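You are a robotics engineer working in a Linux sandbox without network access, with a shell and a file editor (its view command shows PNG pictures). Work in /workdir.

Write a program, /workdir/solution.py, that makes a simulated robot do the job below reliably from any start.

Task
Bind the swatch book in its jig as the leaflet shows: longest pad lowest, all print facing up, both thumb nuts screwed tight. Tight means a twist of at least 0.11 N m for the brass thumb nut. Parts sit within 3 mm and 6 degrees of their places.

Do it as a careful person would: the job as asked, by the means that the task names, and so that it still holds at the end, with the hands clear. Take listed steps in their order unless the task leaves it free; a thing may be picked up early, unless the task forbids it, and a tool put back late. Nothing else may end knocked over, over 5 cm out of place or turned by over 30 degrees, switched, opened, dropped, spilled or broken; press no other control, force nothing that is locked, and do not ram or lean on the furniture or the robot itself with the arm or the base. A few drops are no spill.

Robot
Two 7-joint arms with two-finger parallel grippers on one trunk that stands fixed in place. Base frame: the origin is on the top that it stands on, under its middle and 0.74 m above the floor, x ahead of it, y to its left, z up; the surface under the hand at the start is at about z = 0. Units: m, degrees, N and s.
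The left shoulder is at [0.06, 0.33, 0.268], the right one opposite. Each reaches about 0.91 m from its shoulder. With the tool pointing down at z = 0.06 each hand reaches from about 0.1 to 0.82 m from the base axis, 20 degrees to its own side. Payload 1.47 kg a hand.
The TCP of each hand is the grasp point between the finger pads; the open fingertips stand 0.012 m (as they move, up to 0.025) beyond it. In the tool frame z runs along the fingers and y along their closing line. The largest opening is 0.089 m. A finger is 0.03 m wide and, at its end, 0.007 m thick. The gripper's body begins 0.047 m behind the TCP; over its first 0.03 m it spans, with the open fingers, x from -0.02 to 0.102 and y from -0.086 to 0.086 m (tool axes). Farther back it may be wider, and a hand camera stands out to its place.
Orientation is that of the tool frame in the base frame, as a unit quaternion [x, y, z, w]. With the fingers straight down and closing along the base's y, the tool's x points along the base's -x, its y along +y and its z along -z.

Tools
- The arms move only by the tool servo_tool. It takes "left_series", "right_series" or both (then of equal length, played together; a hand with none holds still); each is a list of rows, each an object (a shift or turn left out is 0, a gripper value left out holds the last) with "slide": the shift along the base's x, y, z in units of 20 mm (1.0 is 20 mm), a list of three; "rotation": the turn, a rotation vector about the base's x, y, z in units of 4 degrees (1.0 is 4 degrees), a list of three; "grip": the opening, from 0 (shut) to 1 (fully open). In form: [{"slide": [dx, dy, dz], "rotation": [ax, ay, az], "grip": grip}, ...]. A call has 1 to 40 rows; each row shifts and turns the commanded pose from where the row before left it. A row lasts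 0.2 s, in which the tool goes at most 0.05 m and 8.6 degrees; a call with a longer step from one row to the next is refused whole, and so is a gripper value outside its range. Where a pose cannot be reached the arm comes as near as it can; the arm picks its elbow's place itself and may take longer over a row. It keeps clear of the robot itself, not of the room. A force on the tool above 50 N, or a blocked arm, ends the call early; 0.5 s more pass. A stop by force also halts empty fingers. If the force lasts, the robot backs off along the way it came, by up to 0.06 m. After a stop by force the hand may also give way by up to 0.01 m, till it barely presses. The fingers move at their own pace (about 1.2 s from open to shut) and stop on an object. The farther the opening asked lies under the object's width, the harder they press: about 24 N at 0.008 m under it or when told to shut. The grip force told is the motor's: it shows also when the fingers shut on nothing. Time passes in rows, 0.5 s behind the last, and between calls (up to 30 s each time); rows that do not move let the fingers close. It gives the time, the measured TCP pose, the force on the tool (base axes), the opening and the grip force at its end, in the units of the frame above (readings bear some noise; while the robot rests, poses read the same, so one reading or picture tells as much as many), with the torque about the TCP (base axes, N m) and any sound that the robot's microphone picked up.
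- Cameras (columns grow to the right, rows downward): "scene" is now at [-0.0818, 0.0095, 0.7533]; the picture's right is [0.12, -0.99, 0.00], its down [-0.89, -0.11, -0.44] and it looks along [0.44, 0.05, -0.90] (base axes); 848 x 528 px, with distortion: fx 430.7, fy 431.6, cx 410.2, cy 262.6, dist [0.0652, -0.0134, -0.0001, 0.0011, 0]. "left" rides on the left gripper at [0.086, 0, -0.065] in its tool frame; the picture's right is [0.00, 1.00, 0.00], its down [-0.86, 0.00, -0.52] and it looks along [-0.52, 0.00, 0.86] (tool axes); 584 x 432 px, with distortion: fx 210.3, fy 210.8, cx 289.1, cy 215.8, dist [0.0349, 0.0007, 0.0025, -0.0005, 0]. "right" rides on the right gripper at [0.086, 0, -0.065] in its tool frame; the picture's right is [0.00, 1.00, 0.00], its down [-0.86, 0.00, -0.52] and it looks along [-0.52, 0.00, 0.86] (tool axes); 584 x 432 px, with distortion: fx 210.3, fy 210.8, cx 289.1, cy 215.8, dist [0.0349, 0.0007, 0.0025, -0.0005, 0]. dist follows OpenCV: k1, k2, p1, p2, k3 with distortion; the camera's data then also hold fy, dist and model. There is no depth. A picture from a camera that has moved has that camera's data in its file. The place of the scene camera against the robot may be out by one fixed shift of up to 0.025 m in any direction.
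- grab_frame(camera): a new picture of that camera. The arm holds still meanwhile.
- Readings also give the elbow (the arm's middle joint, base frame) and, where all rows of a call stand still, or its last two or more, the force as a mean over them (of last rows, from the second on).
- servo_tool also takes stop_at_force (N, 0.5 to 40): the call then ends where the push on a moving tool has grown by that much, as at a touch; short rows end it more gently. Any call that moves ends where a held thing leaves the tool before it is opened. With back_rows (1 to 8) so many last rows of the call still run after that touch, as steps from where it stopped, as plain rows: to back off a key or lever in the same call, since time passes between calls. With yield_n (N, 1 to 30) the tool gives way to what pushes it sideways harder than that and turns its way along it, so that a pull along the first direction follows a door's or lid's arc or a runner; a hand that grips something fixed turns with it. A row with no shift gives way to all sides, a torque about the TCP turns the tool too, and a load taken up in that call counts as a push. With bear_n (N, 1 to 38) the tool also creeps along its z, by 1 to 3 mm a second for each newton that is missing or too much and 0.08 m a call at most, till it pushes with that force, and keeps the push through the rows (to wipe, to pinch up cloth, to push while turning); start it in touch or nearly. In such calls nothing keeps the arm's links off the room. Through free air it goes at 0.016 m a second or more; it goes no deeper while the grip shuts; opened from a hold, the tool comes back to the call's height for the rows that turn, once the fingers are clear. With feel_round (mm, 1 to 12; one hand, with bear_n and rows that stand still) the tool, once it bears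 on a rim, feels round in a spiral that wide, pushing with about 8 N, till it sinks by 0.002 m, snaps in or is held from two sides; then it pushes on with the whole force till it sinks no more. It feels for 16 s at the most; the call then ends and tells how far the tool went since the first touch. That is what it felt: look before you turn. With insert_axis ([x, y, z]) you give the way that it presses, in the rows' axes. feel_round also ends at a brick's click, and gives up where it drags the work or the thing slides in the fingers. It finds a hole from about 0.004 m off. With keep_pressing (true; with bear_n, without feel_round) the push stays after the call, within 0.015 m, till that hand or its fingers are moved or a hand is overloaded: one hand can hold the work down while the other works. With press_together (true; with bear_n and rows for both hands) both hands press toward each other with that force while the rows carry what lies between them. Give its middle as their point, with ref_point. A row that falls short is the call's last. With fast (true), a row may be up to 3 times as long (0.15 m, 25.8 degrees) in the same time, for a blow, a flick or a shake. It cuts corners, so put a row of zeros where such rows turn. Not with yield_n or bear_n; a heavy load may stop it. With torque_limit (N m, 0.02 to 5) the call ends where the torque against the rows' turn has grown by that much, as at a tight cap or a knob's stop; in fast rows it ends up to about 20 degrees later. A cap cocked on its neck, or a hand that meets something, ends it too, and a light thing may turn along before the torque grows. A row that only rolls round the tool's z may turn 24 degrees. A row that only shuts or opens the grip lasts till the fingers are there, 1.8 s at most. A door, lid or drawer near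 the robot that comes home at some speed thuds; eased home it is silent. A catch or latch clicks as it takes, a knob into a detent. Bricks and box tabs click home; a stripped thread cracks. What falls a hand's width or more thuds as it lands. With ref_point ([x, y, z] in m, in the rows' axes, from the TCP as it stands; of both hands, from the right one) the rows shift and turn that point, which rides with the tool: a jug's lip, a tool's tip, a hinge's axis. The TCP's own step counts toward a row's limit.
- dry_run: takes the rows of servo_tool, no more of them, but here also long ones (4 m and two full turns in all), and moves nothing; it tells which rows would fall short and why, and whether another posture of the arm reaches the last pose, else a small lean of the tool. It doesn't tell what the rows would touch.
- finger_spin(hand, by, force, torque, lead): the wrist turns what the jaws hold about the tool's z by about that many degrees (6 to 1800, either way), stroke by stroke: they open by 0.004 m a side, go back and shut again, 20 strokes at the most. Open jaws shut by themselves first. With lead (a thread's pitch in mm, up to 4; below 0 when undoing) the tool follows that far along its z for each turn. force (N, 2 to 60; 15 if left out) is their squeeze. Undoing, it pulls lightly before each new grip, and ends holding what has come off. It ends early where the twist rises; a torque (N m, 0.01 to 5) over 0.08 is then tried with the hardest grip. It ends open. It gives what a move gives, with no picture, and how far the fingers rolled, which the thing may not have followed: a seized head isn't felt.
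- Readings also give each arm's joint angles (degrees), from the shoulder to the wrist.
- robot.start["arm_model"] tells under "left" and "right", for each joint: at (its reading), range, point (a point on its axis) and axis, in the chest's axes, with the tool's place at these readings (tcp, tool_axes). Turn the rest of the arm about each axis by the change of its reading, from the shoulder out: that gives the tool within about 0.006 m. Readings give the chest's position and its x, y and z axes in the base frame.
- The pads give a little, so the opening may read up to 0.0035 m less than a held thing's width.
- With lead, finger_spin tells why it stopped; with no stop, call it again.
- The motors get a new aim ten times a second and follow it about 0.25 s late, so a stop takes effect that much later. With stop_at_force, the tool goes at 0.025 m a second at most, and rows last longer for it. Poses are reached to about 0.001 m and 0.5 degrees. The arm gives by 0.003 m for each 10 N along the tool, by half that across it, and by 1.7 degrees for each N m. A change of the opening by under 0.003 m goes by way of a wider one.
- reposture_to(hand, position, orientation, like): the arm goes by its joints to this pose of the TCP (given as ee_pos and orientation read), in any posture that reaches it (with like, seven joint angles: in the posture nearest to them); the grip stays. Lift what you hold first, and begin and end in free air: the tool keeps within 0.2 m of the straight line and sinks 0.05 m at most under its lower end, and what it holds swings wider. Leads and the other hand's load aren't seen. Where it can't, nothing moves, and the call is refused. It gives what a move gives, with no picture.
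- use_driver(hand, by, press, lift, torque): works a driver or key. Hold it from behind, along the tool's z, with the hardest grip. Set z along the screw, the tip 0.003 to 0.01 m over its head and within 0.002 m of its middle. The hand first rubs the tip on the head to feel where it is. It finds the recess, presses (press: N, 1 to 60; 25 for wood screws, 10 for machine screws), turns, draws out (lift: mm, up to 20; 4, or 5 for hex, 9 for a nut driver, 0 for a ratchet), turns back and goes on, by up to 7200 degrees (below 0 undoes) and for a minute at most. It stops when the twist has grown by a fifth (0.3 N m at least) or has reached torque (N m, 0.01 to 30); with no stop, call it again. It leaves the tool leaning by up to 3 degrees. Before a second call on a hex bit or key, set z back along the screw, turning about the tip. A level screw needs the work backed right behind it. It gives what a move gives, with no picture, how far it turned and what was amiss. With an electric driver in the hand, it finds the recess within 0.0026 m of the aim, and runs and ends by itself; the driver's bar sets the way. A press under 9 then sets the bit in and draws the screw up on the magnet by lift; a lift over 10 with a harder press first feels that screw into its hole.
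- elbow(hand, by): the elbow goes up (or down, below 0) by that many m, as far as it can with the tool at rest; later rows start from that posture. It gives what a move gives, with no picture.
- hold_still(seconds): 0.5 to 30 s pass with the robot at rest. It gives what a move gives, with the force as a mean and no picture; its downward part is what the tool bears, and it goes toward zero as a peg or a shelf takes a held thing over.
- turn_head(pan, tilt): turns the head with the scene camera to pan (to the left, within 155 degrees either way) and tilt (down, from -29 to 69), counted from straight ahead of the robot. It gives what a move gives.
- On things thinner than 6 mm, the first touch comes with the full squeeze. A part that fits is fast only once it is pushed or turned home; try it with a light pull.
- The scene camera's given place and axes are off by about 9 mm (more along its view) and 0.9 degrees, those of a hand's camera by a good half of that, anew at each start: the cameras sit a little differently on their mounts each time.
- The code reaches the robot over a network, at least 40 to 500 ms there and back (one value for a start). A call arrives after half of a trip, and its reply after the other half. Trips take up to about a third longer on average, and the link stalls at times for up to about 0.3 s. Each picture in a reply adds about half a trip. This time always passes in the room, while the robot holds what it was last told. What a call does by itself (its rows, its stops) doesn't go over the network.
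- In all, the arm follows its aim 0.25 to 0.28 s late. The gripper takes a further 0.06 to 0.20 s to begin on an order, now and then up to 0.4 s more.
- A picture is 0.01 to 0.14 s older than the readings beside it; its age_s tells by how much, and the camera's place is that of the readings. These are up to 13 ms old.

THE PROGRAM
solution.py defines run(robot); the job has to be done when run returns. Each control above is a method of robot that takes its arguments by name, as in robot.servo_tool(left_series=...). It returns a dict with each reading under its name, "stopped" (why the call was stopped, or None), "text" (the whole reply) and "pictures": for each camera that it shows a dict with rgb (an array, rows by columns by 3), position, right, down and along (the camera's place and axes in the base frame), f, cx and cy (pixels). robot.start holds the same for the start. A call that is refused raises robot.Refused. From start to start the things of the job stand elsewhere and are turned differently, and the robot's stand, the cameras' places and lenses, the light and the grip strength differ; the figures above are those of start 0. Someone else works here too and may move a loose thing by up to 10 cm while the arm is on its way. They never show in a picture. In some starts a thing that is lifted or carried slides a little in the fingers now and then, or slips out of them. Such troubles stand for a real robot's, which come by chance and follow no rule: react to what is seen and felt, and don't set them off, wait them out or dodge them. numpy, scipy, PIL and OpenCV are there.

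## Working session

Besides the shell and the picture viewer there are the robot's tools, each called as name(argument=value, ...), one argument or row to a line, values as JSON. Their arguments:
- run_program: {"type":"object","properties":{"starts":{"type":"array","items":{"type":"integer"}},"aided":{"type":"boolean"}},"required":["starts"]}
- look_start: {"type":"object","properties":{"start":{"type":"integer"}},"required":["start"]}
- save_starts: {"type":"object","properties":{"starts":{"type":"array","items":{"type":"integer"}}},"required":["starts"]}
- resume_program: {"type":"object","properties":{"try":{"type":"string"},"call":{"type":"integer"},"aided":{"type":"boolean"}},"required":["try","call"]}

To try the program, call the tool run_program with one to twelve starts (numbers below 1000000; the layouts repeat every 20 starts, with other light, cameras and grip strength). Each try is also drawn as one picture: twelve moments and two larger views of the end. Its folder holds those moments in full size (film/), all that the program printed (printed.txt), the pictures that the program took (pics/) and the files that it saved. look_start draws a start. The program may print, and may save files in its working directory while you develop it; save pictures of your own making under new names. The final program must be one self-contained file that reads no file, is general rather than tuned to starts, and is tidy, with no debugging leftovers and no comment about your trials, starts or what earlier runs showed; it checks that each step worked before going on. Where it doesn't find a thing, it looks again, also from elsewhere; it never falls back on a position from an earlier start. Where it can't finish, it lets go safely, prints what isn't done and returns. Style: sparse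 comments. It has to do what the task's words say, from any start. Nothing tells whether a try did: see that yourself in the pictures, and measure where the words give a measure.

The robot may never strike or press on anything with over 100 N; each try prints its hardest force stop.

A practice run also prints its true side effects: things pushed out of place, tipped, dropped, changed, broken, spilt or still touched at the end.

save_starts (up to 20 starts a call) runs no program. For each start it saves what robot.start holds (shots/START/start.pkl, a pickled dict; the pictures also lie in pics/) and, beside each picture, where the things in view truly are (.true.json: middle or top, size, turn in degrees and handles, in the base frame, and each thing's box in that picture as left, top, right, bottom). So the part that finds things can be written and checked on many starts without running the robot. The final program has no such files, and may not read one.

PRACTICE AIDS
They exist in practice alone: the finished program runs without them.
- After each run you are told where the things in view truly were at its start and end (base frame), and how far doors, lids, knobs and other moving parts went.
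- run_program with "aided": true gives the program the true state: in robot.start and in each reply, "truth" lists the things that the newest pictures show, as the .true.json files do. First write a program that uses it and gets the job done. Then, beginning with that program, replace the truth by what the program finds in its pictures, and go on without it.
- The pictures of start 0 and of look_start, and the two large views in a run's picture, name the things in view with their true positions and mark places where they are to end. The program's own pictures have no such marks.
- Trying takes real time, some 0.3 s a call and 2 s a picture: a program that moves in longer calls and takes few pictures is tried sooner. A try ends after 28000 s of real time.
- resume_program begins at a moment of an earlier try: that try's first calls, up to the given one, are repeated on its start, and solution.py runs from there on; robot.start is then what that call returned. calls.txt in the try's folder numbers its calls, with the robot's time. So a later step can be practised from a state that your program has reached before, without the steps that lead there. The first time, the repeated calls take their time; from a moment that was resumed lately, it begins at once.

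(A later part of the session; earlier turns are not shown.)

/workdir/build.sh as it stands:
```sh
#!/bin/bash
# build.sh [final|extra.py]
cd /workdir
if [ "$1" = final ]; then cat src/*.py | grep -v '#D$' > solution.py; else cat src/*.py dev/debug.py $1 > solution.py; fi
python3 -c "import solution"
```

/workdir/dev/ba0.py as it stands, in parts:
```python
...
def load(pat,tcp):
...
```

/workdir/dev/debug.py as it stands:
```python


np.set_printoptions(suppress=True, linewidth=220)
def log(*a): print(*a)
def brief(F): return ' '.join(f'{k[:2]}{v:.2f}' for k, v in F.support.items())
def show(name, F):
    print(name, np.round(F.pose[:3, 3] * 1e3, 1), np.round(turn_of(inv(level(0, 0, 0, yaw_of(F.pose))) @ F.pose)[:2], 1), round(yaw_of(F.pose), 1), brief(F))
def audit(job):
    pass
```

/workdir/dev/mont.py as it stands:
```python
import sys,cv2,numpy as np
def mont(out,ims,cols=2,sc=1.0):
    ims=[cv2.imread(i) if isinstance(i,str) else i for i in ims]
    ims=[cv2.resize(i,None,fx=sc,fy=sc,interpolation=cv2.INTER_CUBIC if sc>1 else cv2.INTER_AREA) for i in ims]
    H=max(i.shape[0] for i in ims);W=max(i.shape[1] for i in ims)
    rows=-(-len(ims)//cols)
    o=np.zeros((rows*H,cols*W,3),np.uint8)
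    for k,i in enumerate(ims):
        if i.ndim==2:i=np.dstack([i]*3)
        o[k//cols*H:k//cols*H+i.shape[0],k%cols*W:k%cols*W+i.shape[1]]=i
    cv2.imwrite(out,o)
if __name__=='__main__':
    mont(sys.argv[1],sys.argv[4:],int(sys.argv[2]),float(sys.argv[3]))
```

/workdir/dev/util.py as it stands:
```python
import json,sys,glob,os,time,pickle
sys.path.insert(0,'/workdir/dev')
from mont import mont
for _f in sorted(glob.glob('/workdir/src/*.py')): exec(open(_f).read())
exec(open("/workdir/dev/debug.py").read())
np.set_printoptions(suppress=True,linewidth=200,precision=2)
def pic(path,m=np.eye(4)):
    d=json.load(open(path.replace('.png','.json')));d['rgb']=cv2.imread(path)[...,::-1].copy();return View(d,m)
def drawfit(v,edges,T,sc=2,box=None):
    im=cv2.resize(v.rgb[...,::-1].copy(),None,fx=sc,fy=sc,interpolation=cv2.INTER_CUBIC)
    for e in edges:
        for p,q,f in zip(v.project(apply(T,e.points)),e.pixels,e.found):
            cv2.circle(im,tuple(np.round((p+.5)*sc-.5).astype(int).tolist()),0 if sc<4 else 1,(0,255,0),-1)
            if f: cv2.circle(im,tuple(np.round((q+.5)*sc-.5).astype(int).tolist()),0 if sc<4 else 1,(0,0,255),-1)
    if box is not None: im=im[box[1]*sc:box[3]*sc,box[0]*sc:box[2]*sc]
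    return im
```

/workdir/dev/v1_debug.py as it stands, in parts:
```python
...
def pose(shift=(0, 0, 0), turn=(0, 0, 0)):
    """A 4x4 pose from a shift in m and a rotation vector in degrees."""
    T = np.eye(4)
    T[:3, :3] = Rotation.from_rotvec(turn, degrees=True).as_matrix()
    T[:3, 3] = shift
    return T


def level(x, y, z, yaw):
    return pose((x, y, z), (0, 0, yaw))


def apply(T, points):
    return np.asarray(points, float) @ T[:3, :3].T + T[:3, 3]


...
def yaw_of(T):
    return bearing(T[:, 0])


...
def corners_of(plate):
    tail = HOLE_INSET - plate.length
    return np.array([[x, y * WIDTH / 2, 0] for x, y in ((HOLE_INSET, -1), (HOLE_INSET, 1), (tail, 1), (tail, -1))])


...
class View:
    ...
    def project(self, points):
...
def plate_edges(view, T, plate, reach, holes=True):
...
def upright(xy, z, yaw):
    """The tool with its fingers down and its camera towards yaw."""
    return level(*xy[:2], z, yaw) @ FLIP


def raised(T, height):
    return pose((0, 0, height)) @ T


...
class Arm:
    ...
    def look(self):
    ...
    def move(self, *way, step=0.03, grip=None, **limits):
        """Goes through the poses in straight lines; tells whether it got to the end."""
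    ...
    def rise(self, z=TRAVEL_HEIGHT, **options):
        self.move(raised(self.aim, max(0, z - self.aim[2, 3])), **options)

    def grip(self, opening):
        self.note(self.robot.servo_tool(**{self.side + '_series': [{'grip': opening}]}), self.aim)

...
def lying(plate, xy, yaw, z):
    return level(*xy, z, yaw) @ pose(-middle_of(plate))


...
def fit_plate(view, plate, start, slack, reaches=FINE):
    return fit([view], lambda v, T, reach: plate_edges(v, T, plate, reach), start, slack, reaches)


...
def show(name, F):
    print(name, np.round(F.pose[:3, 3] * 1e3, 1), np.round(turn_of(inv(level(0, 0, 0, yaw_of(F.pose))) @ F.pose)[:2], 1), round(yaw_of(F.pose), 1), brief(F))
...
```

```bash
cd /workdir; cat runs/015_start2/printed.txt | cut -c1-420
```

```text
401.5 [329.6   1.7  80.1] [-0.5, -0.1, -1.4] 0.0163 None [] ['stopped', 'text', 'time_s', "right joints allow a turn about the tool's z of", 'chest position', 'chest axes', 'head pan, tilt', 'pictures']
402.8 [330.2   2.1  78.2] [-0.1, 0.4, -0.2] 0.0163 stopped in row 3 (right hand): the force on the tool changed by as much as was asked; the commanded pose now lies on the row's line, as far along as the tool got [] ['stopped', 'text', 'time_s', "right joints allow a turn about the tool's z of", 'chest position', 'chest axes', 'head pan, tilt', 'stopped in row 3 (right hand)', 'pictures']
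412.0 [327.4  -1.6  71. ] [-0.3, -0.8, -0.4] 0.0161 stopped in row 3 (right hand): it sank and bears again, or is held from two sides; the commanded pose is now the measured one ['the right tool went since the first touch: [-0.0034, -0.0038, -0.0067]'] ['stopped', 'text', 'time_s', "right joints allow a turn about the tool's z of", 'the right tool went since the first touch', 'chest position', 'chest axes', 'head pan
413.6 [327.6  -1.6  71. ] [-0.1, -1.1, 0.2] 0.0161 None [] ['stopped', 'text', 'time_s', "right joints allow a turn about the tool's z of", 'chest position', 'chest axes', 'head pan, tilt', 'pictures']
415.4 [327.5  -1.7  74. ] [-0.5, 0.7, -1.3] 0.0161 None [] ['stopped', 'text', 'time_s', "right joints allow a turn about the tool's z of", 'chest position', 'chest axes', 'head pan, tilt', 'pictures']
416.5 [327.2   2.6  75.2] [-0.4, -8.0, 4.7] 0.0161 None [] ['stopped', 'text', 'time_s', "right joints allow a turn about the tool's z of", 'chest position', 'chest axes', 'head pan, tilt', 'pictures']
417.9 [326.5   0.   73.1] [0.2, -4.7, -0.9] 0.0161 stopped in row 3 (right hand): the force on the tool changed by as much as was asked; the commanded pose now lies on the row's line, as far along as the tool got [] ['stopped', 'text', 'time_s', "right joints allow a turn about the tool's z of", 'chest position', 'chest axes', 'head pan, tilt', 'stopped in row 3 (right hand)', 'pictures']
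435.3 [325.   -1.3  67.7] [-0.8, -0.3, 9.3] 0.0161 None ['the right tool went since the first touch: [-0.0014, -0.0012, -0.0028]'] ['stopped', 'text', 'time_s', "right joints allow a turn about the tool's z of", 'the right tool went since the first touch', 'chest position', 'chest axes', 'head pan, tilt', 'pictures']
437.0 [325.1  -1.3  67.7] [-0.3, -1.8, 8.4] 0.0161 None [] ['stopped', 'text', 'time_s', "right joints allow a turn about the tool's z of", 'chest position', 'chest axes', 'head pan, tilt', 'pictures']
438.8 [324.7  -1.6  67.8] [0.2, -0.2, 3.7] 0.0161 None [] ['stopped', 'text', 'time_s', "right joints allow a turn about the tool's z of", 'chest position', 'chest axes', 'head pan, tilt', 'pictures']
440.5 [324.8  -1.5  67.7] [0.4, -1.8, 8.7] 0.0161 None [] ['stopped', 'text', 'time_s', "right joints allow a turn about the tool's z of", 'chest position', 'chest axes', 'head pan, tilt', 'pictures']
457.4 [325.    1.   67.2] [-5.0, -1.7, 7.9] 0.0161 None ['the right tool went since the first touch: [0.0003, 0.0028, -0.0008]'] ['stopped', 'text', 'time_s', "right joints allow a turn about the tool's z of", 'the right tool went since the first touch', 'chest position', 'chest axes', 'head pan, tilt', 'pictures']
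459.1 [325.    1.1  67.2] [-5.0, -2.2, 7.8] 0.0161 None [] ['stopped', 'text', 'time_s', "right joints allow a turn about the tool's z of", 'chest position', 'chest axes', 'head pan, tilt', 'pictures']
460.8 [326.7   0.5  67.1] [-0.6, -1.0, 2.2] 0.0161 None [] ['stopped', 'text', 'time_s', "right joints allow a turn about the tool's z of", 'chest position', 'chest axes', 'head pan, tilt', 'pictures']
```

```bash
cd /workdir; ls runs | tail -4; wc -l solution.py; cat > dev/e1.py <<'E'
import numpy as np
def run(robot):
    def go(rows,**k):
        r=robot.servo_tool(right_series=rows,**k)
        print(round(r['time_s'],1),np.round(np.array(r['right_ee_pos'])*1e3,1),r['right_contact_force'],str(r['stopped'])[28:75],r.get('the right tool went since the first touch'))
        return r
    go([{'slide':[0,0.05,0]},{}])
    go([{'slide':[0,0,-0.05]}]*10,stop_at_force=3)
    go([{}]*5)
    go([{}]*3,bear_n=8,feel_round=3)
    go([{}]*5)
    go([{'slide':[0,0,0.12]},{},{},{},{}])
    go([{'slide':[0,0,-0.12]},{},{},{},{}])
    go([{}]*3,bear_n=8,feel_round=3)
    go([{}]*5)
    go([{'slide':[0,0,0.12]},{},{},{},{}])
    go([{'slide':[0,0,-0.12]},{},{},{},{}])
E
cp dev/e1.py solution.py
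```

```text
013_start7
013_start8
014_start2
015_start2
20 solution.py
```

resume_program(
  try="013_start2",
  call=301,
)

```text
start 2: the program ran to its end; ended at 431 s after 11 calls; force stops 0; side effects: sb nut is still touched; picture: runs/016_start2/film.png
truly, at the start (base frame, m): purple card pad middle [0.355, -0.357, 0.014], turned -119.0 degrees; blue card pad middle [0.453, 0.114, 0.014], turned -118.0 degrees; green card pad middle [0.295, 0.199, 0.014], turned -118.0 degrees; yellow card pad middle [0.433, -0.401, 0.014], turned -119.0 degrees; orange card pad middle [0.374, 0.156, 0.014], turned -118.0 degrees; pink card pad middle [0.276, -0.313, 0.014], turned -119.0 degrees; front cover middle [0.46, -0.109, 0.014], turned -60.0 degrees; brass thumb nut middle [0.186, 0.012, 0.007], turned -76.0 degrees; brass thumb nut middle [0.152, -0.099, 0.007], turned 150.0 degrees; card rest middle [0.374, 0.156, 0.006], turned -118.0 degrees; back cover middle [0.31, -0.08, 0.028], turned -90.0 degrees; card rest middle [0.355, -0.357, 0.006], turned -119.0 degrees; cover rest middle [0.46, -0.109, 0.006], turned -60.0 degrees; leaflet middle [0.662, -0.17, 0.133], turned -89.0 degrees
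truly, at the end (base frame, m): purple card pad middle [0.309, -0.076, 0.013], turned -90.0 degrees; blue card pad middle [0.31, -0.067, 0.018], turned -90.0 degrees; green card pad middle [0.309, -0.057, 0.022], turned -90.0 degrees; yellow card pad middle [0.309, -0.048, 0.027], turned -90.0 degrees; orange card pad middle [0.309, -0.038, 0.031], turned -90.0 degrees; pink card pad middle [0.31, -0.029, 0.036], turned -90.0 degrees; front cover middle [0.309, -0.02, 0.04], turned -90.0 degrees; brass thumb nut middle [0.186, 0.012, 0.007], turned -76.0 degrees; brass thumb nut middle [0.328, 0.01, 0.052], turned -125.0 degrees; back cover middle [0.309, -0.079, 0.028], turned -90.0 degrees; card rest middle [0.374, 0.156, 0.006], turned -118.0 degrees; cover rest middle [0.46, -0.109, 0.006], turned -60.0 degrees; leaflet middle [0.662, -0.17, 0.133], turned -89.0 degrees; card rest middle [0.355, -0.357, 0.006], turned -119.0 degrees
401.5 [329.1   9.9  80. ] [-0.6, -0.2, -1.5]  None
402.9 [329.4   9.6  77.1] [-1.1, -0.1, -2.6] ): the force on the tool changed by as much as  None
404.7 [329.6   9.7  77. ] [-2.1, -2.8, -1.9]  None
412.0 [329.5   8.4  75.3] [-1.4, 0.1, -1.2] ): it sank and bears again, or is held from two [-0.0006, -0.0014, -0.0006]
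413.8 [329.5   8.4  75.3] [-1.2, 0.0, 0.6]  None
415.5 [329.4   8.3  76.4] [0.2, -0.7, -1.2]  None
417.2 [329.6   8.6  75.1] [-0.3, 1.3, -1.6]  None
425.8 [328.1  10.4  73.6] [0.7, -1.3, -0.7] ): it sank and bears again, or is held from two [-0.0014, 0.002, -0.0012]
427.6 [328.   10.4  73.6] [0.8, -2.3, -0.3]  None
429.3 [327.8  10.3  75.1] [0.1, -2.9, -3.2]  None
431.0 [328.   10.5  74. ] [-0.5, -2.8, -1.5]  None
```

```bash
cd /workdir; python3 - <<'E'
import re,glob,numpy as np
for f in sorted(glob.glob('runs/01[23]_*/printed.txt')):
    prev=None;name=''
    for l in open(f):
        if ' lap ' in l: name=l.split(' lap')[0]
        if l.startswith('  low'): prev=np.array([0,0,-15.,0,0,0])
        m=re.match(r'  held \[(.*?)\] \[(.*?)\] off \[(.*?)\] (.*)',l)
        if m:
            v=np.array(m[1].split()+m[2].split(),float); s=dict((k,float(x)) for k,x in re.findall(r'([a-z]{2})([\d.]+)',m[4]))
            if s.get('ho',0)+s.get('si',0)>1.45:
                if np.abs(v-prev).max()>2.2: print(f[5:16],name,prev,v,m[3],m[4])
                prev=v
        m=re.match(r'  nut held \[(.*?)\] \[(.*?)\] (.*)',l)
        if m:
            a,b=np.array(m[1].split(),float),np.array(m[2].split(),float)
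            if np.abs(a-b).max()>1.2: print(f[5:16],l.strip())
E
```

```text
012_start18 green pad [  1.    0.1 -15.1  -0.3   0.3   0.1] [  0.7   0.1 -14.6  -0.9  -2.7   0.1] -1.   0.4 19.7 he0.89 ho0.80 si0.90 0.058
012_start18 nut held [ 0.6 -0.  30. ] [-0.9  0.1 30. ] nu0.76 0.0164
012_start18 nut held [ 0.6 -0.  30. ] [-1. -0. 30.] nu0.53 0.0164
012_start18 nut held [ 0.6 -0.  30. ] [-1.2 -0.  30. ] nu0.53 0.0164
013_start1/ purple pad [  0.   0. -15.   0.   0.   0.] [ -2.   -0.4 -17.6  -0.7  -0.    0.2]  0.9 -1.4 67.8 he0.89 ho0.93 si0.88 0.0577
013_start1/ orange pad [  0.   0. -15.   0.   0.   0.] [ -1.2  -0.4 -17.6   0.   -0.    0.2] -1.4 -0.3 70.  he0.94 ho0.97 si0.90 0.0577
013_start1/ front cover [  0.   0. -15.   0.   0.   0.] [ -2.5  -0.5 -16.8   0.2  -0.3   0.2] -0.5  2.4 69.7 he1.00 ho0.90 si0.73 ta1.00 0.058
013_start1/ front cover [  0.   0. -15.   0.   0.   0.] [ -1.2  -0.4 -14.4  -0.5  -2.4   0.3] -0.4  0.1 70.1 he1.00 ho0.93 si0.73 ta1.00 0.0581
013_start2/ blue pad [  0.3   0.  -14.1  -0.5   0.1   0. ] [ -0.    0.1 -13.5  -1.1  -6.7  -0. ] -1.1 -1.1 28.5 he1.00 ho0.70 si0.87 0.0578
013_start2/ green pad [  1.2  -0.  -15.7  -0.3   0.1   0.1] [  1.   -0.2 -14.6  -0.2  -2.2   0.3]  0.6  1.2 35.7 he0.89 ho0.95 si0.75 0.0581
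013_start2/ front cover [  0.   0. -15.   0.   0.   0.] [ -1.7  -0.1 -17.5   0.7   2.4   0.2] -0.4  0.9 67.8 he1.00 ho0.85 si0.72 ta1.00 0.0579
013_start2/ nut held [ 0.3 -0.  29.1] [-1.   0.1 29.1] nu0.37 0.0162
013_start3/ purple pad [ -0.7   0.2 -16.2   0.3   0.7   0.2] [ -0.9   0.2 -16.    0.6  -1.6   0.2]  0.7  0.1 34.7 he0.83 ho0.95 si0.83 0.058
```

```bash
cd /workdir; sed -n 88,125p runs/013_start1/printed.txt | cut -c1-150; echo; sed -n 100,165p runs/013_start7/printed.txt | grep -v "held" | cut -c1-150
```

```text
  hover [418.7   9.   15.2] [0.1 3.5] 64.7 he0.94 ho0.20 si0.80 ta1.00
front cover lap 0 0.38 [ 0.581 -0.124] 89
  hover [ 551.  -121.3   16.9] [ 0.6 -7.7] 92.6 he0.22 ho0.38 si0.73 ta0.22
  hover [ 537.6 -126.2  -16.6] [9.3 0.5] 92.0 he0.44 ho0.23 si0.95 ta0.17
  hover [414.8   5.2  13.5] [-1.3  0.9] 64.6 ho0.90 si0.86 ta1.00
  low [418.5   8.4  14.3] [-0.4  2.8] 64.8 he0.94 ho0.23 si0.80 ta1.00
Setback: the front cover has moved
front cover lap 0 1 [ 0.402 -0.021] 65
  hover [418.3   9.1  15. ] [-0.5  4.5] 65.2 he0.89 ho0.07 si0.75 ta1.00
  hover [418.9   9.4  16.1] [0.6 4.4] 64.7 he0.83 ho0.05 si0.72 ta1.00
  hover [418.4   9.5  15.2] [-0.3  5.3] 64.6 he0.94 ho0.25 si0.85 ta1.00
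  hover [418.5   8.3  15.2] [0.1 3.1] 64.5 he0.61 ho0.23 si0.80 ta1.00
front cover lap 0 0.38 [ 0.581 -0.124] 89
  hover [415.5   6.3  14.2] [-2.8  1.7] 65.3 he1.00 ho0.41 si0.94 ta1.00
  low [416.8   5.1  15.6] [-0.3 -0.4] 64.6 he0.67 ho0.97 si0.97 ta1.00
  held [ -2.5  -0.5 -16.8] [ 0.2 -0.3  0.2] off [-0.5  2.4 69.7] he1.00 ho0.90 si0.73 ta1.00 0.058
  held [ -2.6  -0.5 -16.9] [ 0.2 -0.4  0.3] off [-1.3  0.2 50.1] he0.94 ho0.95 si0.85 ta1.00 0.058
  held [ -2.   -0.4 -16.8] [ 0.1 -0.1  0.2] off [ 1.  -1.1 32.7] he0.94 ho0.75 si0.75 ta0.94 0.058
  release at 2.7 [ 0.2 -0.5  0.7]
  seat [ 1.1 -1.7  4.7] [-0.7 -3.6  0.8] he1.00 ho0.75 si0.93 ta1.00
  seat [ 1.2 -1.8  4.8] [-1.  -3.6  0.5] he1.00 ho0.57 si1.00 ta1.00
  seat [ 1.7 -1.3  4.9] [-0.6 -3.4  0.6] he0.94 ho0.70 si1.00 ta1.00
  seat [ 1.4 -1.5  5.3] [-0.4 -3.9  0.5] he1.00 ho0.70 si0.92 ta1.00
Setback: the front cover is not seated on the stack
front cover lap 0 1 [0.261 0.079] 90
  hover [261.4 107.2  41.7] [-0.1 -2.6] 90.4 he1.00 ho0.60 si1.00 ta1.00
  low [261.6 108.   43.3] [ 0.3 -2.4] 90.3 he1.00 ho0.62 si1.00 ta1.00
  held [ -1.2  -0.4 -14.4] [-0.5 -2.4  0.3] off [-0.4  0.1 70.1] he1.00 ho0.93 si0.73 ta1.00 0.0581
  held [ -1.1  -0.3 -14.4] [-0.6 -2.4  0.3] off [ 0.7 -0.1 50. ] he1.00 ho0.95 si0.72 ta1.00 0.0581
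  held [ -0.7  -0.9 -13.8] [-0.6 -3.1  0.3] off [ 0.  -1.2 33.8] he0.94 ho0.62 si0.62 ta1.00 0.0581
  release at 3.8 [0.6 0.  3.2]
  seat [-1.4 -0.6  2.5] [ 0.  -2.6 -0.3] he0.56 ho0.75 si0.83 ta1.00
thumb nut lap 0 0.67 [0.351 0.432] 0
  nut? [360.2 437.6  -0. ] [-0. -0.] 0.0 nu0.95
  nut? [361.2 437.9  -0. ] [0. 0.] -0.0 nu1.00
  nut grasp left 60 0.0
  nut [359.8 437.2   0. ] [0. 0.] -0.0 nu0.93
  nut [360.1 437.6  -0. ] [0. 0.] -0.0 nu0.91

Setback: the front cover sits badly in the fingers
    right 370.0 [ 0.4244 -0.0823  0.0312] [ 0.5 -0.3 -0.3] ['stopped in row 15 (right hand): the force on the tool changed by as much as was asked; th
front cover lap 0 1 [ 0.423 -0.082] 102
  hover [418.2 -54.8  15. ] [-0.2  0.3] 102.2 he1.00 ho0.75 si0.88 ta1.00
  low [418.1 -55.1  14.8] [-0.3 -0.1] 102.3 he1.00 ho0.85 si0.90 ta1.00
Setback: the front cover sits badly in the fingers
front cover lap 0 1 [ 0.424 -0.083] 102
  hover [415.2 -53.5  12.9] [0.  0.8] 102.9 he1.00 ho0.88 si0.93 ta1.00
  low [415.8 -53.4  14.2] [-0.3 -0.1] 102.8 he1.00 ho0.75 si0.95 ta1.00
    right 420.2 [0.31   0.0292 0.0654] [-0.8 -0.1  0.4] ['stopped in row 6 (right hand): the force on the tool changed by as much as was asked; the co
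Setback: the front cover sits badly in the fingers
front cover lap 0 1 [ 0.422 -0.082] 103
  hover [416.5 -49.8  14.4] [0.1 0. ] 102.6 he1.00 ho0.85 si0.93 ta1.00
  low [416.7 -49.7  14.7] [-0.   0.2] 102.5 he1.00 ho0.95 si0.92 ta1.00
    right 458.5 [0.3088 0.0284 0.0602] [0.  0.3 0.6] ['stopped in row 7 (right hand): the force on the tool changed by as much as was asked; the comma
  release at 3.6 [0.  0.3 0.6]
  seat [0.8 0.9 4. ] [ 0.7 -3.5 -0.6] he1.00 ho0.65 si0.83 ta1.00
    right 468.0 [0.3098 0.0379 0.0678] [-0.7  0.4  0.9] ['stopped in row 10 (right hand): the force on the tool changed by as much as was asked; the c
  seat [1.  0.6 3.9] [ 0.7 -3.2 -0.8] he0.94 ho0.68 si0.83 ta1.00
  seat [1.  0.7 2.8] [ 0.9 -2.6 -0.7] he0.94 ho0.68 si0.78 ta1.00
  seat [1.2 0.9 4.2] [ 0.6 -3.3 -0.6] he0.94 ho0.57 si0.77 ta1.00
Setback: the front cover is not seated on the stack
front cover lap 0 1 [0.31  0.029] 90
  hover [309.1  59.3  43. ] [-0.5 -2.4] 90.2 he1.00 ho0.78 si0.98 ta1.00
  low [308.9  59.4  43.2] [-0.3 -2. ] 89.9 he0.94 ho0.57 si0.93 ta1.00
    left 520.7 [0.3097 0.0307 0.066 ] [-0.4  0.3 -1.1] ['stopped in row 3 (left hand): the force on the tool changed by as much as was asked; the comm
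  release at 2.2 [-0.6  0.4 -0.6]
```

```bash
cd /workdir; cat runs/013_start1/pics/013_right.json 2>/dev/null || cat $(ls runs/013_start1/pics/*right.json | sed -n 3p); echo; cat >> dev/util.py <<'E'
import re
def runinfo(d):
    t=open(d+('/log.txt' if os.path.exists(d+'/log.txt') else '/printed.txt')).read()
    M,J={},{}
    for m in re.finditer(r'jig (left|right) \[(.*?)\] \[.*?\] ([-\d.]+).*\n  mount \[(.*?)\] \[(.*?)\]',t):
        p=np.array(m[2].split(),float)/1e3
        J[m[1]]=level(*p,float(m[3])); M[m[1]]=pose(np.array(m[4].split(),float)/1e3,np.array(m[5].split(),float))
    return M,J
def pics(d):
    M,J=runinfo(d)
    for f in sorted(glob.glob(d+'/pics/*.png')):
        side=f.split('_')[-1][:-4]
        if side=='scene': continue
        j=json.load(open(f[:-4]+'.json'))
        G=pose(j['position']);G[:3,:3]=np.array([j['right'],j['down'],j['along']]).T
        yield f,side,G@inv(CAMERA),M.get(side,np.eye(4)),J.get(side)
E
python3 - <<'E'
exec(open('dev/util.py').read())
for f,s,T,M,J in pics('runs/013_start1'):
    n=int(f.split('/')[-1][:3])
    if 255<n<380: print(f.split('/')[-1],np.round(T[:3,3]*1e3),round(yaw_of(T)),end=' | ')
E
```

```text
{"position": [0.287, 0.1178, 0.2167], "right": [0.9998, -0.0172, -0.0049], "down": [-0.0122, -0.8574, 0.5144], "along": [-0.013, -0.5143, -0.8576], "f": 210.3, "cx": 289.1, "cy": 215.8, "fy": 210.8, "dist": [0.0349, 0.0007, 0.0025, -0.0005, 0], "model": "radial", "age_s": 0.117}
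257_right.png [ 500. -150.  131.] 93 | 259_right.png [ 499. -144.  170.] 92 | 262_right.png [403. -20.  63.] 65 | 265_right.png [402. -21. 130.] 64 | 267_right.png [408. -19. 130.] 65 | 269_right.png [408. -19. 170.] 65 | 271_right.png [408. -20. 108.] 65 | 274_right.png [ 498. -125.  130.] 89 | 277_right.png [404. -21.  67.] 66 | 282_right.png [258.  81.  98.] 90 | 285_right.png [260.  80.  78.] 90 | 289_right.png [262.  82.  61.] 90 | 293_right.png [261.  79. 100.] 90 | 299_right.png [261.  78. 100.] 90 | 305_right.png [260.  79.  99.] 90 | 312_right.png [261.  79.  99.] 90 | 322_left.png [261.  79. 131.] 90 | 325_left.png [261.  78.  92.] 90 | 330_left.png [260.  80.  95.] 91 | 333_left.png [260.  81.  75.] 90 | 337_left.png [261.  80.  58.] 90 | 340_left.png [260.  77.  99.] 90 | 343_left.png [350. 433. 130.] 90 | 345_left.png [361. 376. 121.] 90 | 349_left.png [360. 437.  54.] 60 | 351_left.png [360. 437.  41.] 60 | 353_left.png [360. 438.  29.] 60 | 355_left.png [361. 438.  28.] 60 | 357_left.png [278.  96.  97.] 90 | 361_left.png [280. 110.  80.] 90 | 367_left.png [280. 110.  80.] 90 | 372_left.png [279. 111.  80.] 90 | 377_left.png [280. 109.  80.] 90 | 
```

```bash
cd /workdir; python3 - <<'E'
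exec(open('dev/util.py').read())
d='runs/013_start1';M,J=runinfo(d);C=PLATES[-1]
ims=[]
def one(n,side,T0,holes=True):
    v=pic(f'{d}/pics/{n}_{side}.png',M[side])
    F=fit_plate(v,C,T0,[0.006,0.006,0.012,5,5,3],[14]+FINE); show(n,F)
    for T in (T0,F.pose):
        px=v.project(apply(T0,corners_of(C))); c=px.mean(0).astype(int)
        v.rgb=v.rgb
        im=drawfit(v,plate_edges(v,T,C,2),T,4,(c[0]-65,c[1]-70,c[0]+65,c[1]+60))
        ims.append(np.clip((im/255.)**0.7*255,0,255).astype(np.uint8))
one('265','right',lying(C,(0.404,-0.020),64,0.015))
one('277','right',lying(C,(0.404,-0.020),64,0.015))
one('293','right',raised(J['right'],0.03))
mont('v/a.png',[ims[i] for i in (0,2,4,1,3,5)],3,1)
E
```

```text
265 [418.2   9.   15. ] [-0.4  4.2] 65.2 he0.89 ho0.10 si0.75 ta1.00
277 [418.7   8.5  14.9] [0.3 2.7] 64.6 he0.56 ho0.12 si0.78 ta1.00
293 [262.3 109.2  45.8] [-0.9 -3.6] 90.8 he1.00 ho0.78 si0.97 ta1.00
```

View /workdir/v/a.png

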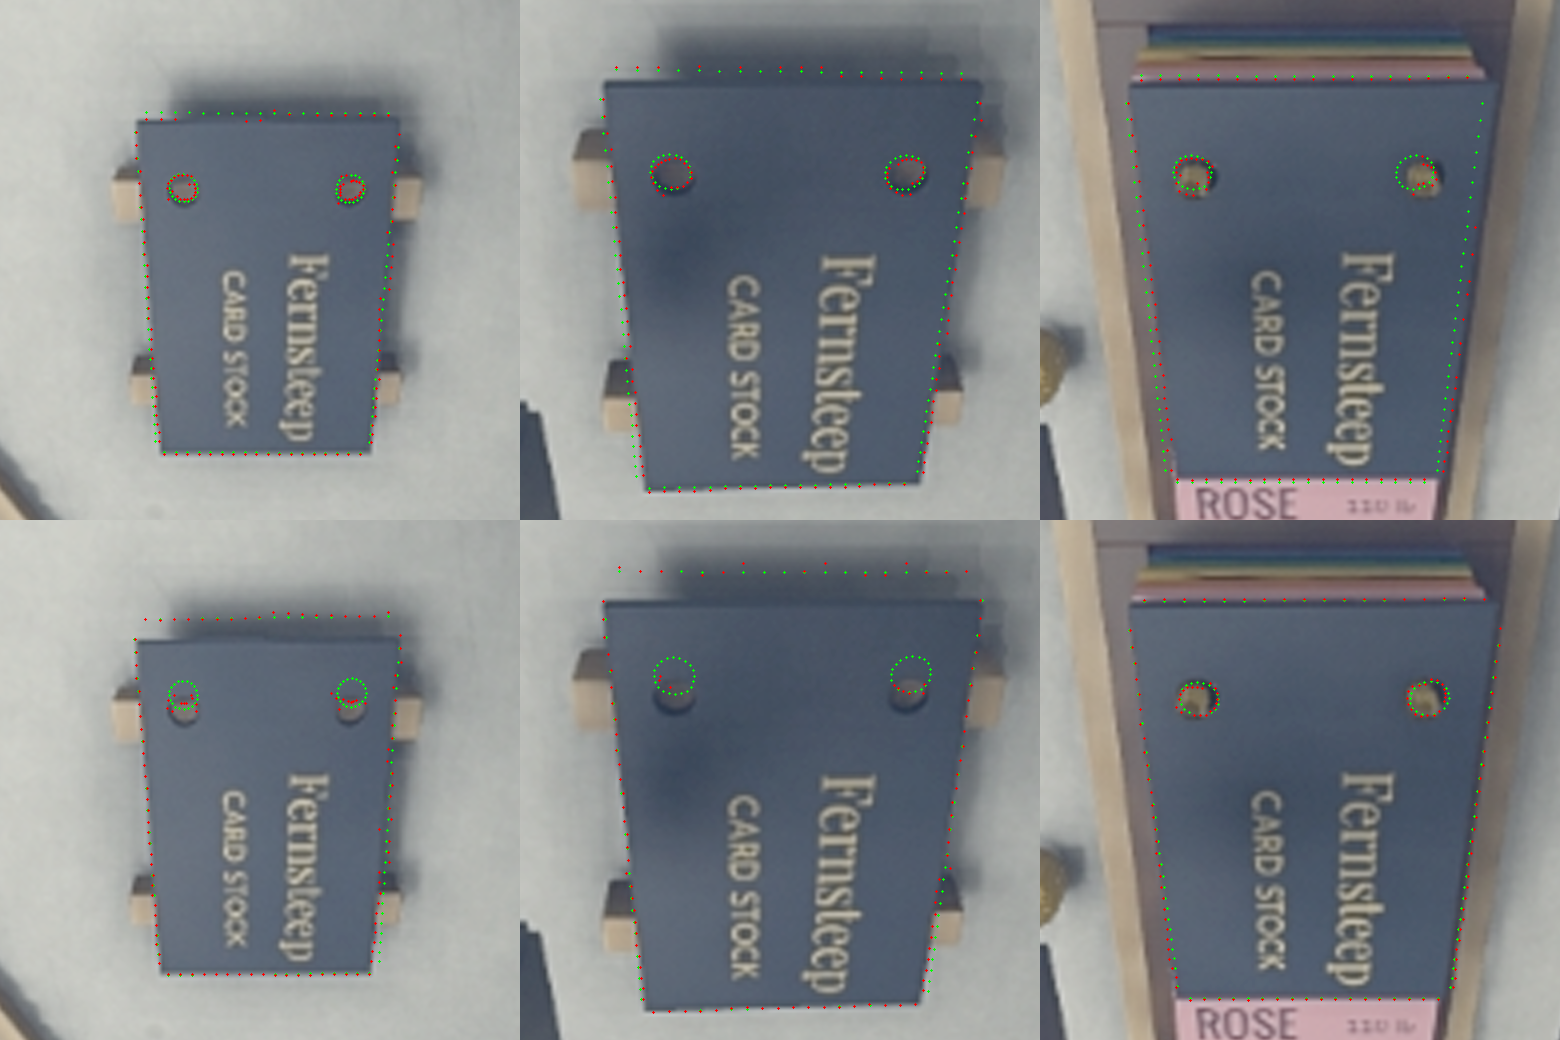

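```bash
cd /workdir; cat >> dev/util.py <<'E'
def callof(d,n):
    """call number of picture n"""
    ps=[int(os.path.basename(f)[:3]) for f in sorted(glob.glob(d+'/pics/*.png')) if not os.path.basename(f).startswith('000')]
    cs=[l.split() for l in open(d+'/calls.txt') if 'grab_frame' in l]
    return cs[ps.index(n)][:2]
E
python3 - <<'E'
exec(open('dev/util.py').read())
d='runs/013_start1'
print([(n,callof(d,n)) for n in (285,289,293,299)]); print(runinfo(d)[1]['right'])
E
cat > dev/e1.py <<'E'
def run(robot):
    a=Arm(robot,'right')
    def st(n): print(n,np.round(a.pose[:3,3]*1e3,1),a.force,str(a.stopped)[28:60])
    a.move(upright((0.260,0.075),0.075,90)); a.look()
    a.move(pose((0.26,0.10,0.09),(-25,0,0))@upright((0,0),0,90)); a.look()
    a.move(upright((0.260,0.109),0.10,90),grip=SHUT); a.grip(SHUT); a.look()
    a.move(upright((0.260,0.109),0.075,90)); a.look()
    for z in (0.069,0.067,0.065,0.063,0.061):
        a.move(upright((0.260,0.109),z,90),step=0.002); st(z)
    a.look()
    a.move(upright((0.260,0.075),0.10,90)); a.look()
E
./build.sh dev/e1.py
```

```text
[(285, ['251', '301.8']), (289, ['255', '305.9']), (293, ['258', '308.5']), (299, ['264', '315.8'])]
[[ 0.   -1.    0.    0.26]
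 [ 1.    0.    0.    0.11]
 [ 0.    0.    1.    0.01]
 [ 0.    0.    0.    1.  ]]
```

resume_program(
  try="013_start1",
  call=258,
)

```text
start 1: the program ran to its end; ended at 323 s after 17 calls; force stops 0; side effects: none; picture: runs/017_start1/film.png
truly, at the start (base frame, m): purple card pad middle [0.295, -0.314, 0.014], turned -100.0 degrees; blue card pad middle [0.37, 0.271, 0.014], turned -99.0 degrees; green card pad middle [0.192, 0.298, 0.014], turned -99.0 degrees; yellow card pad middle [0.384, -0.329, 0.014], turned -100.0 degrees; orange card pad middle [0.281, 0.285, 0.014], turned -99.0 degrees; pink card pad middle [0.206, -0.299, 0.014], turned -100.0 degrees; front cover middle [0.404, -0.02, 0.014], turned -116.0 degrees; brass thumb nut middle [0.192, 0.039, 0.007], turned 143.0 degrees; brass thumb nut middle [0.36, 0.439, 0.007], turned 137.0 degrees; leaflet middle [0.6, -0.038, 0.133], turned -88.0 degrees; cover rest middle [0.404, -0.02, 0.006], turned -116.0 degrees; cover board carton middle [0.65, 0.46, 0.045], turned -88.0 degrees; card rest middle [0.281, 0.285, 0.006], turned -99.0 degrees; back cover middle [0.26, 0.02, 0.028], turned -90.0 degrees
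truly, at the end (base frame, m): purple card pad middle [0.261, 0.024, 0.013], turned -90.0 degrees; blue card pad middle [0.261, 0.033, 0.018], turned -90.0 degrees; green card pad middle [0.261, 0.042, 0.022], turned -90.0 degrees; yellow card pad middle [0.26, 0.052, 0.027], turned -91.0 degrees; orange card pad middle [0.26, 0.061, 0.031], turned -90.0 degrees; pink card pad middle [0.261, 0.071, 0.036], turned -90.0 degrees; front cover middle [0.261, 0.08, 0.039], turned -90.0 degrees; brass thumb nut middle [0.192, 0.039, 0.007], turned 143.0 degrees; brass thumb nut middle [0.36, 0.439, 0.007], turned 137.0 degrees; back cover middle [0.261, 0.02, 0.028], turned -90.0 degrees; cover rest middle [0.404, -0.02, 0.006], turned -116.0 degrees; card rest middle [0.281, 0.285, 0.006], turned -99.0 degrees; leaflet middle [0.6, -0.038, 0.133], turned -88.0 degrees; card rest middle [0.295, -0.314, 0.006], turned -100.0 degrees
0.069 [259.1 110.3  68.1] [-0.8 -0.2  0.8] 
0.067 [260.1 109.5  68.1] [-1.   0.3  2.1] 
0.065 [260.2 109.7  67.9] [-2.1 -4.2  8.5] 
    SHORT right [0.26  0.109 0.063] [0.0002 0.0008 0.0048] [60.7, 16.4, 5.1, 125.2, -2.8, 38.3, -22.1]
0.063 [260.2 109.8  67.8] [-2.1 -3.4 13.5] 
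    SHORT right [0.26  0.109 0.061] [0.0003 0.001  0.0066] [60.6, 16.5, 5.2, 125.1, -2.8, 38.3, -22.2]
0.061 [260.3 110.   67.6] [-5.4 -8.5 26.5] 
    SHORT right [0.26  0.075 0.1  ] [-0.0013 -0.0025 -0.0113] [58.3, 8.5, 5.4, 131.9, -1.0, 39.6, -25.8]
```

```bash
cd /workdir; ls runs/017_start1/pics/*.png; python3 - <<'E'
exec(open('dev/util.py').read())
fs=sorted(glob.glob('runs/017_start1/pics/*right.png'))[-6:]
ims=[np.clip((cv2.imread(f)[90:300,180:400]/255.)**0.7*255,0,255).astype(np.uint8) for f in fs]
mont('v/a.png',ims,3,2.4)
E
```

```text
runs/017_start1/pics/294_right.png
runs/017_start1/pics/296_right.png
runs/017_start1/pics/298_right.png
runs/017_start1/pics/301_right.png
runs/017_start1/pics/303_right.png
runs/017_start1/pics/309_right.png
runs/017_start1/pics/311_right.png
```

View /workdir/v/a.png

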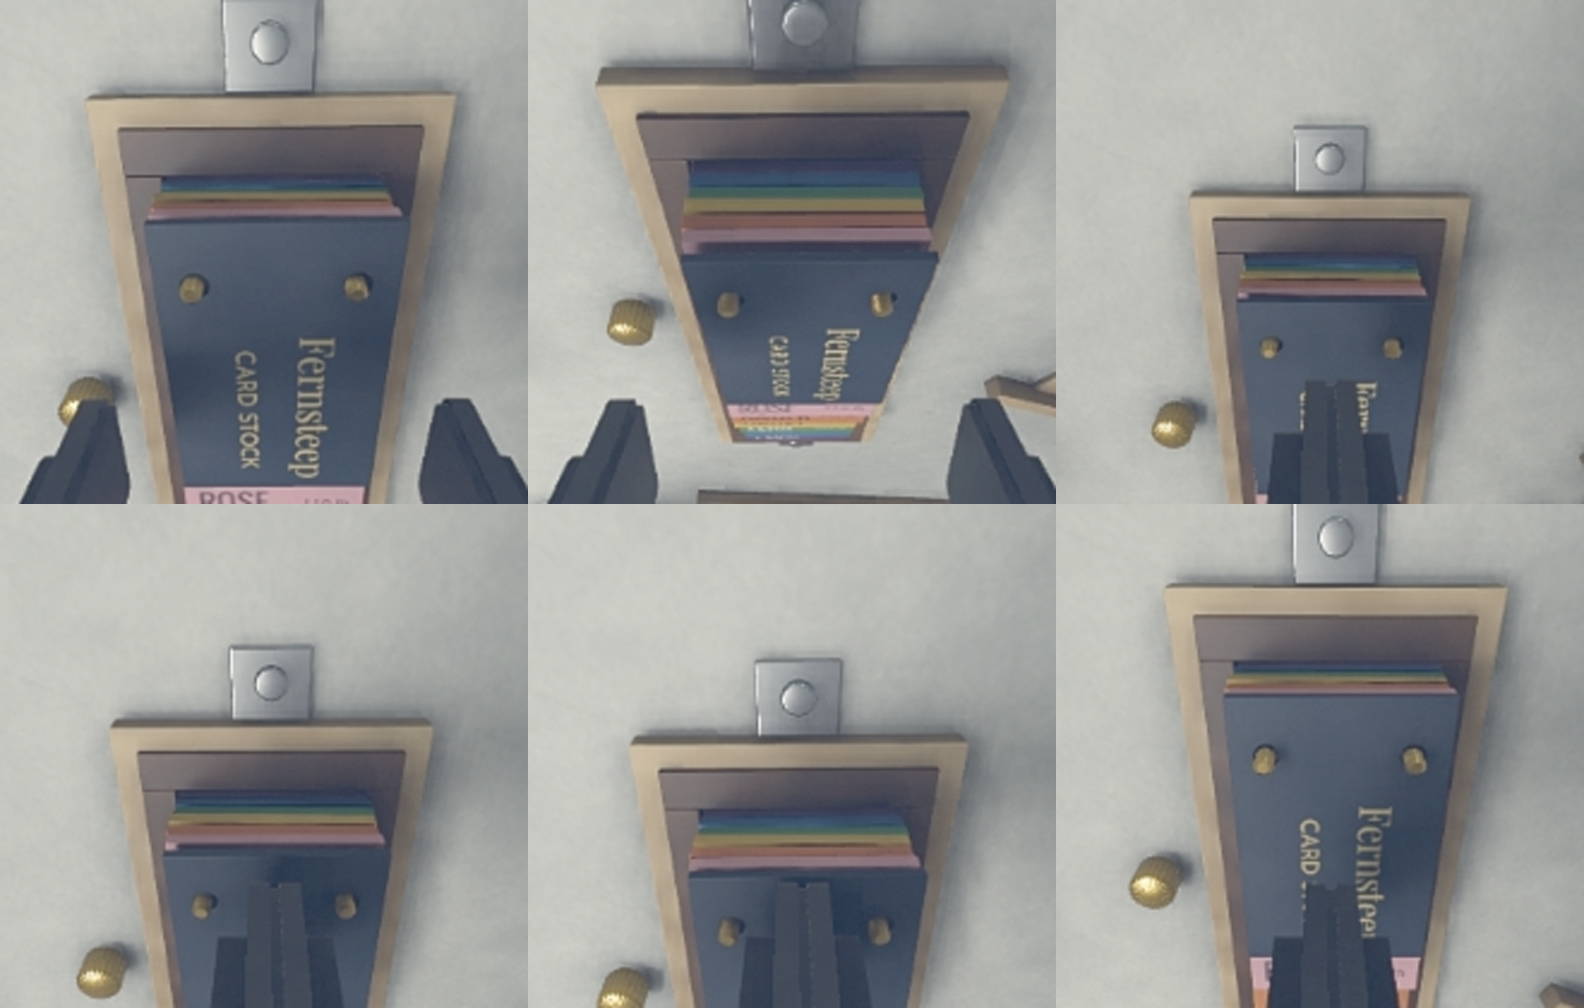

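```bash
cd /workdir; python3 - <<'E'
exec(open('dev/util.py').read())
M,J=runinfo('runs/013_start1');C=PLATES[-1];d='runs/017_start1'
V={n:pic(f'{d}/pics/{n}_right.png',M['right']) for n in (294,296,298,301,303,309,311)}
T0=raised(J['right'],0.03)
for n,v in V.items(): show(n,fit_plate(v,C,T0,[0.003,0.003,0.006,1.5,3,2]))
for ns in [(294,296,298,301),(296,298),(309,311)]:
    F=fit([V[n] for n in ns],lambda v,T,r:plate_edges(v,T,C,r,holes=False),T0,[0.003,0.003,0.006,1.5,3,2],FINE); show(ns,F)
    for s in (-1,1):
        F=fit([V[n] for n in ns],post_edges,J['right']@pose((0,s*HOLE_SIDE,POST_LENGTH)),[.002,.002,.002,.01,.01,.01],FINE[2:]); show('  post',F)
ims=[]
for n in (296,298,311):
    v=V[n];c=v.project(T0[:3,3]).astype(int)
    ims.append(np.clip((v.rgb[c[1]-55:c[1]+25,c[0]-65:c[0]+65,::-1]/255.)**0.6*255,0,255).astype(np.uint8))
mont('v/a.png',ims,2,6)
E
```

```text
294 [262.4 109.3  45.7] [-0.8 -3.6] 90.8 he1.00 ho0.75 si0.98 ta1.00
296 [262.1 109.   44.4] [-0.3 -2.4] 90.5 he1.00 ho0.72 si1.00 ta1.00
298 [261.6 109.5  44.5] [ 0.5 -2.6] 89.5 he1.00 ho0.68 si0.92 ta1.00
301 [262.2 110.2  45.4] [-0.9 -2.5] 90.7 he0.94 ho0.80 si0.98 ta0.11
303 [262.  109.2  43.1] [ 0.9 -2.6] 90.5 he0.61 ho0.62 si0.98 ta0.39
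309 [262.3 109.2  43.4] [ 0.2 -0.4] 90.4 he1.00 ho0.65 si0.87 ta0.28
311 [262.3 108.5  42.8] [ 0.  -1.3] 90.2 he1.00 ho0.55 si1.00 ta0.33
(294, 296, 298, 301) [262.2 108.6  44. ] [ 0.1 -2.8] 90.5 he0.94 si0.63 ta0.78
  post [280.3 108.7  47.7] [0. 0.] 90.0 po0.94
  post [242.  108.2  47.6] [0. 0.] 90.0 po0.92
(296, 298) [262.  108.5  43.8] [-0.  -2.4] 90.6 he1.00 si0.69 ta1.00
  post [280.3 108.4  47.4] [0. 0.] 90.0 po0.88
  post [241.9 108.   47.3] [0. 0.] 90.0 po1.00
(309, 311) [262.3 108.2  42.3] [-0.1 -0.4] 90.2 he1.00 si0.93 ta0.17
  post [280.6 108.5  47.8] [0. 0.] 90.0 po0.98
  post [242.5 108.7  48. ] [ 0. -0.] 90.0 po0.91
```

View /workdir/v/a.png

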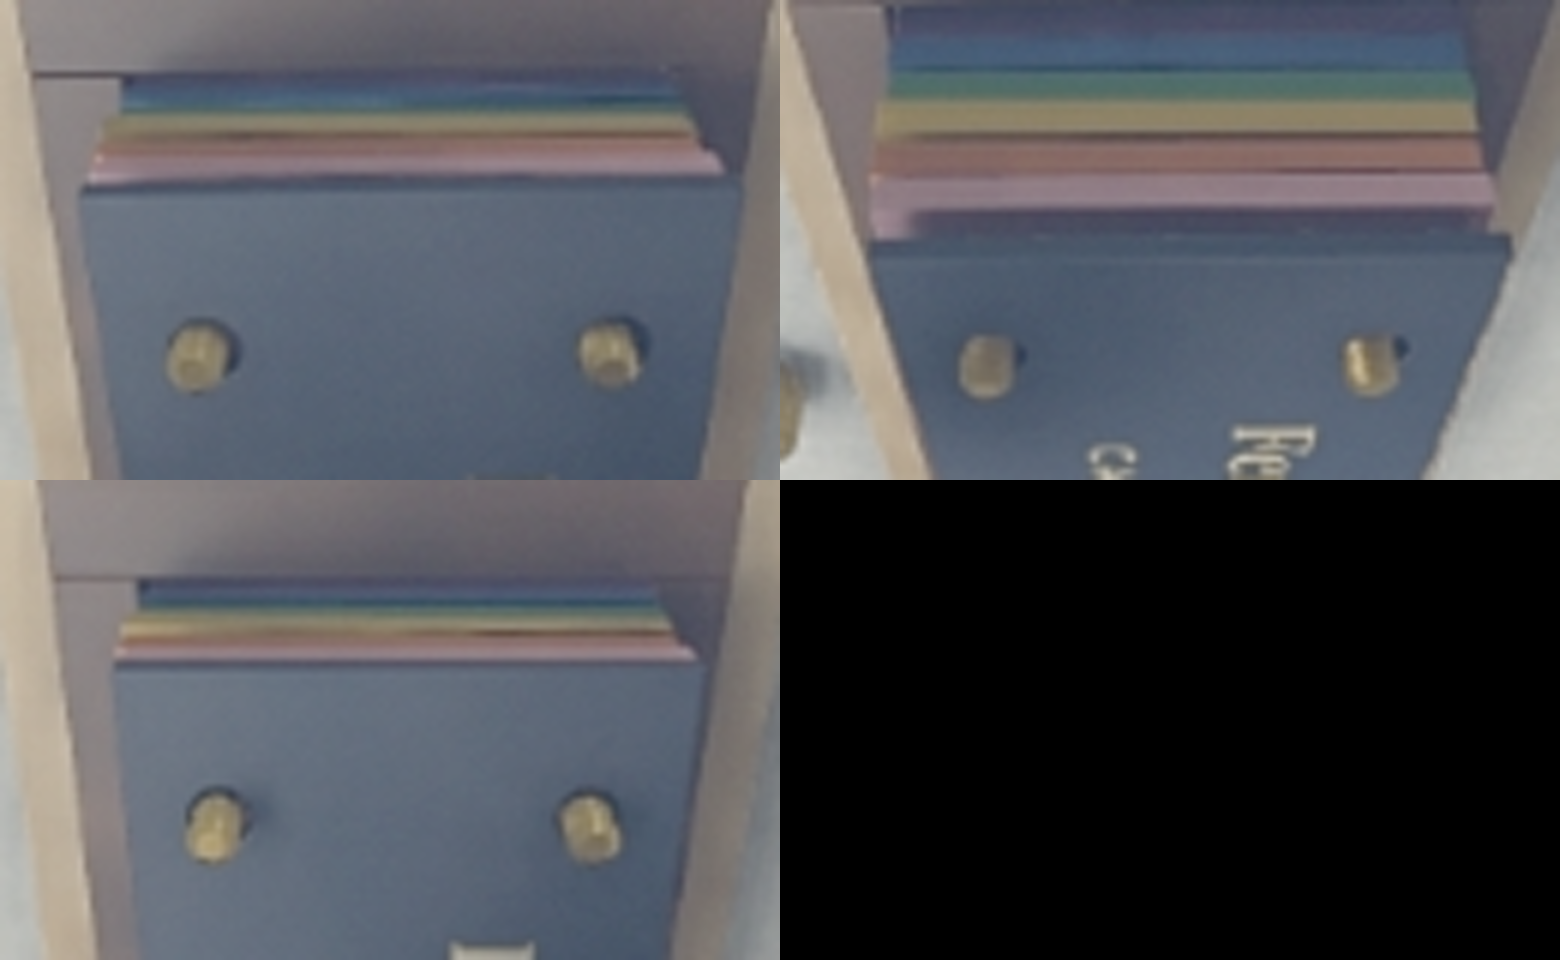

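```bash
cd /workdir; cat > dev/e1.py <<'E'
def run(robot):
    a=Arm(robot,'right')
    def st(n): print(n,np.round(a.pose[:3,3]*1e3,1),a.force,str(a.stopped)[28:60])
    def tr():
        r=robot.grab_frame(camera='right')
        t=r['truth']; t=t['things'] if isinstance(t,dict) and 'things' in t else t
        print('   ',[(x['centre'],x['tilt'],x['foot_top_z']) for x in t if x['name'] in('front cover','pink card pad')], np.round(a.bias*1e3,1))
    a.look();a.look();tr()
    a.move(upright((0.260,0.109),0.10,90),grip=SHUT); a.grip(SHUT); a.look()
    a.move(upright((0.260,0.109),0.075,90)); a.look();tr()
    for z in (0.070,0.068,0.066,0.064,0.062):
        a.move(upright((0.260,0.109),z,90),step=0.002); st(z); tr()
    a.move(upright((0.260,0.109),0.1,90)); a.look();tr()
    a.move(upright((0.34,0.109),0.1,90),upright((0.34,0.109),0.04,90)); a.look();a.look()
    for z in (0.030,0.028,0.026,0.024,0.022):
        a.move(upright((0.340,0.109),z,90),step=0.002); st(z)
    a.rise()
E
./build.sh dev/e1.py
```

```text
(no output)
```

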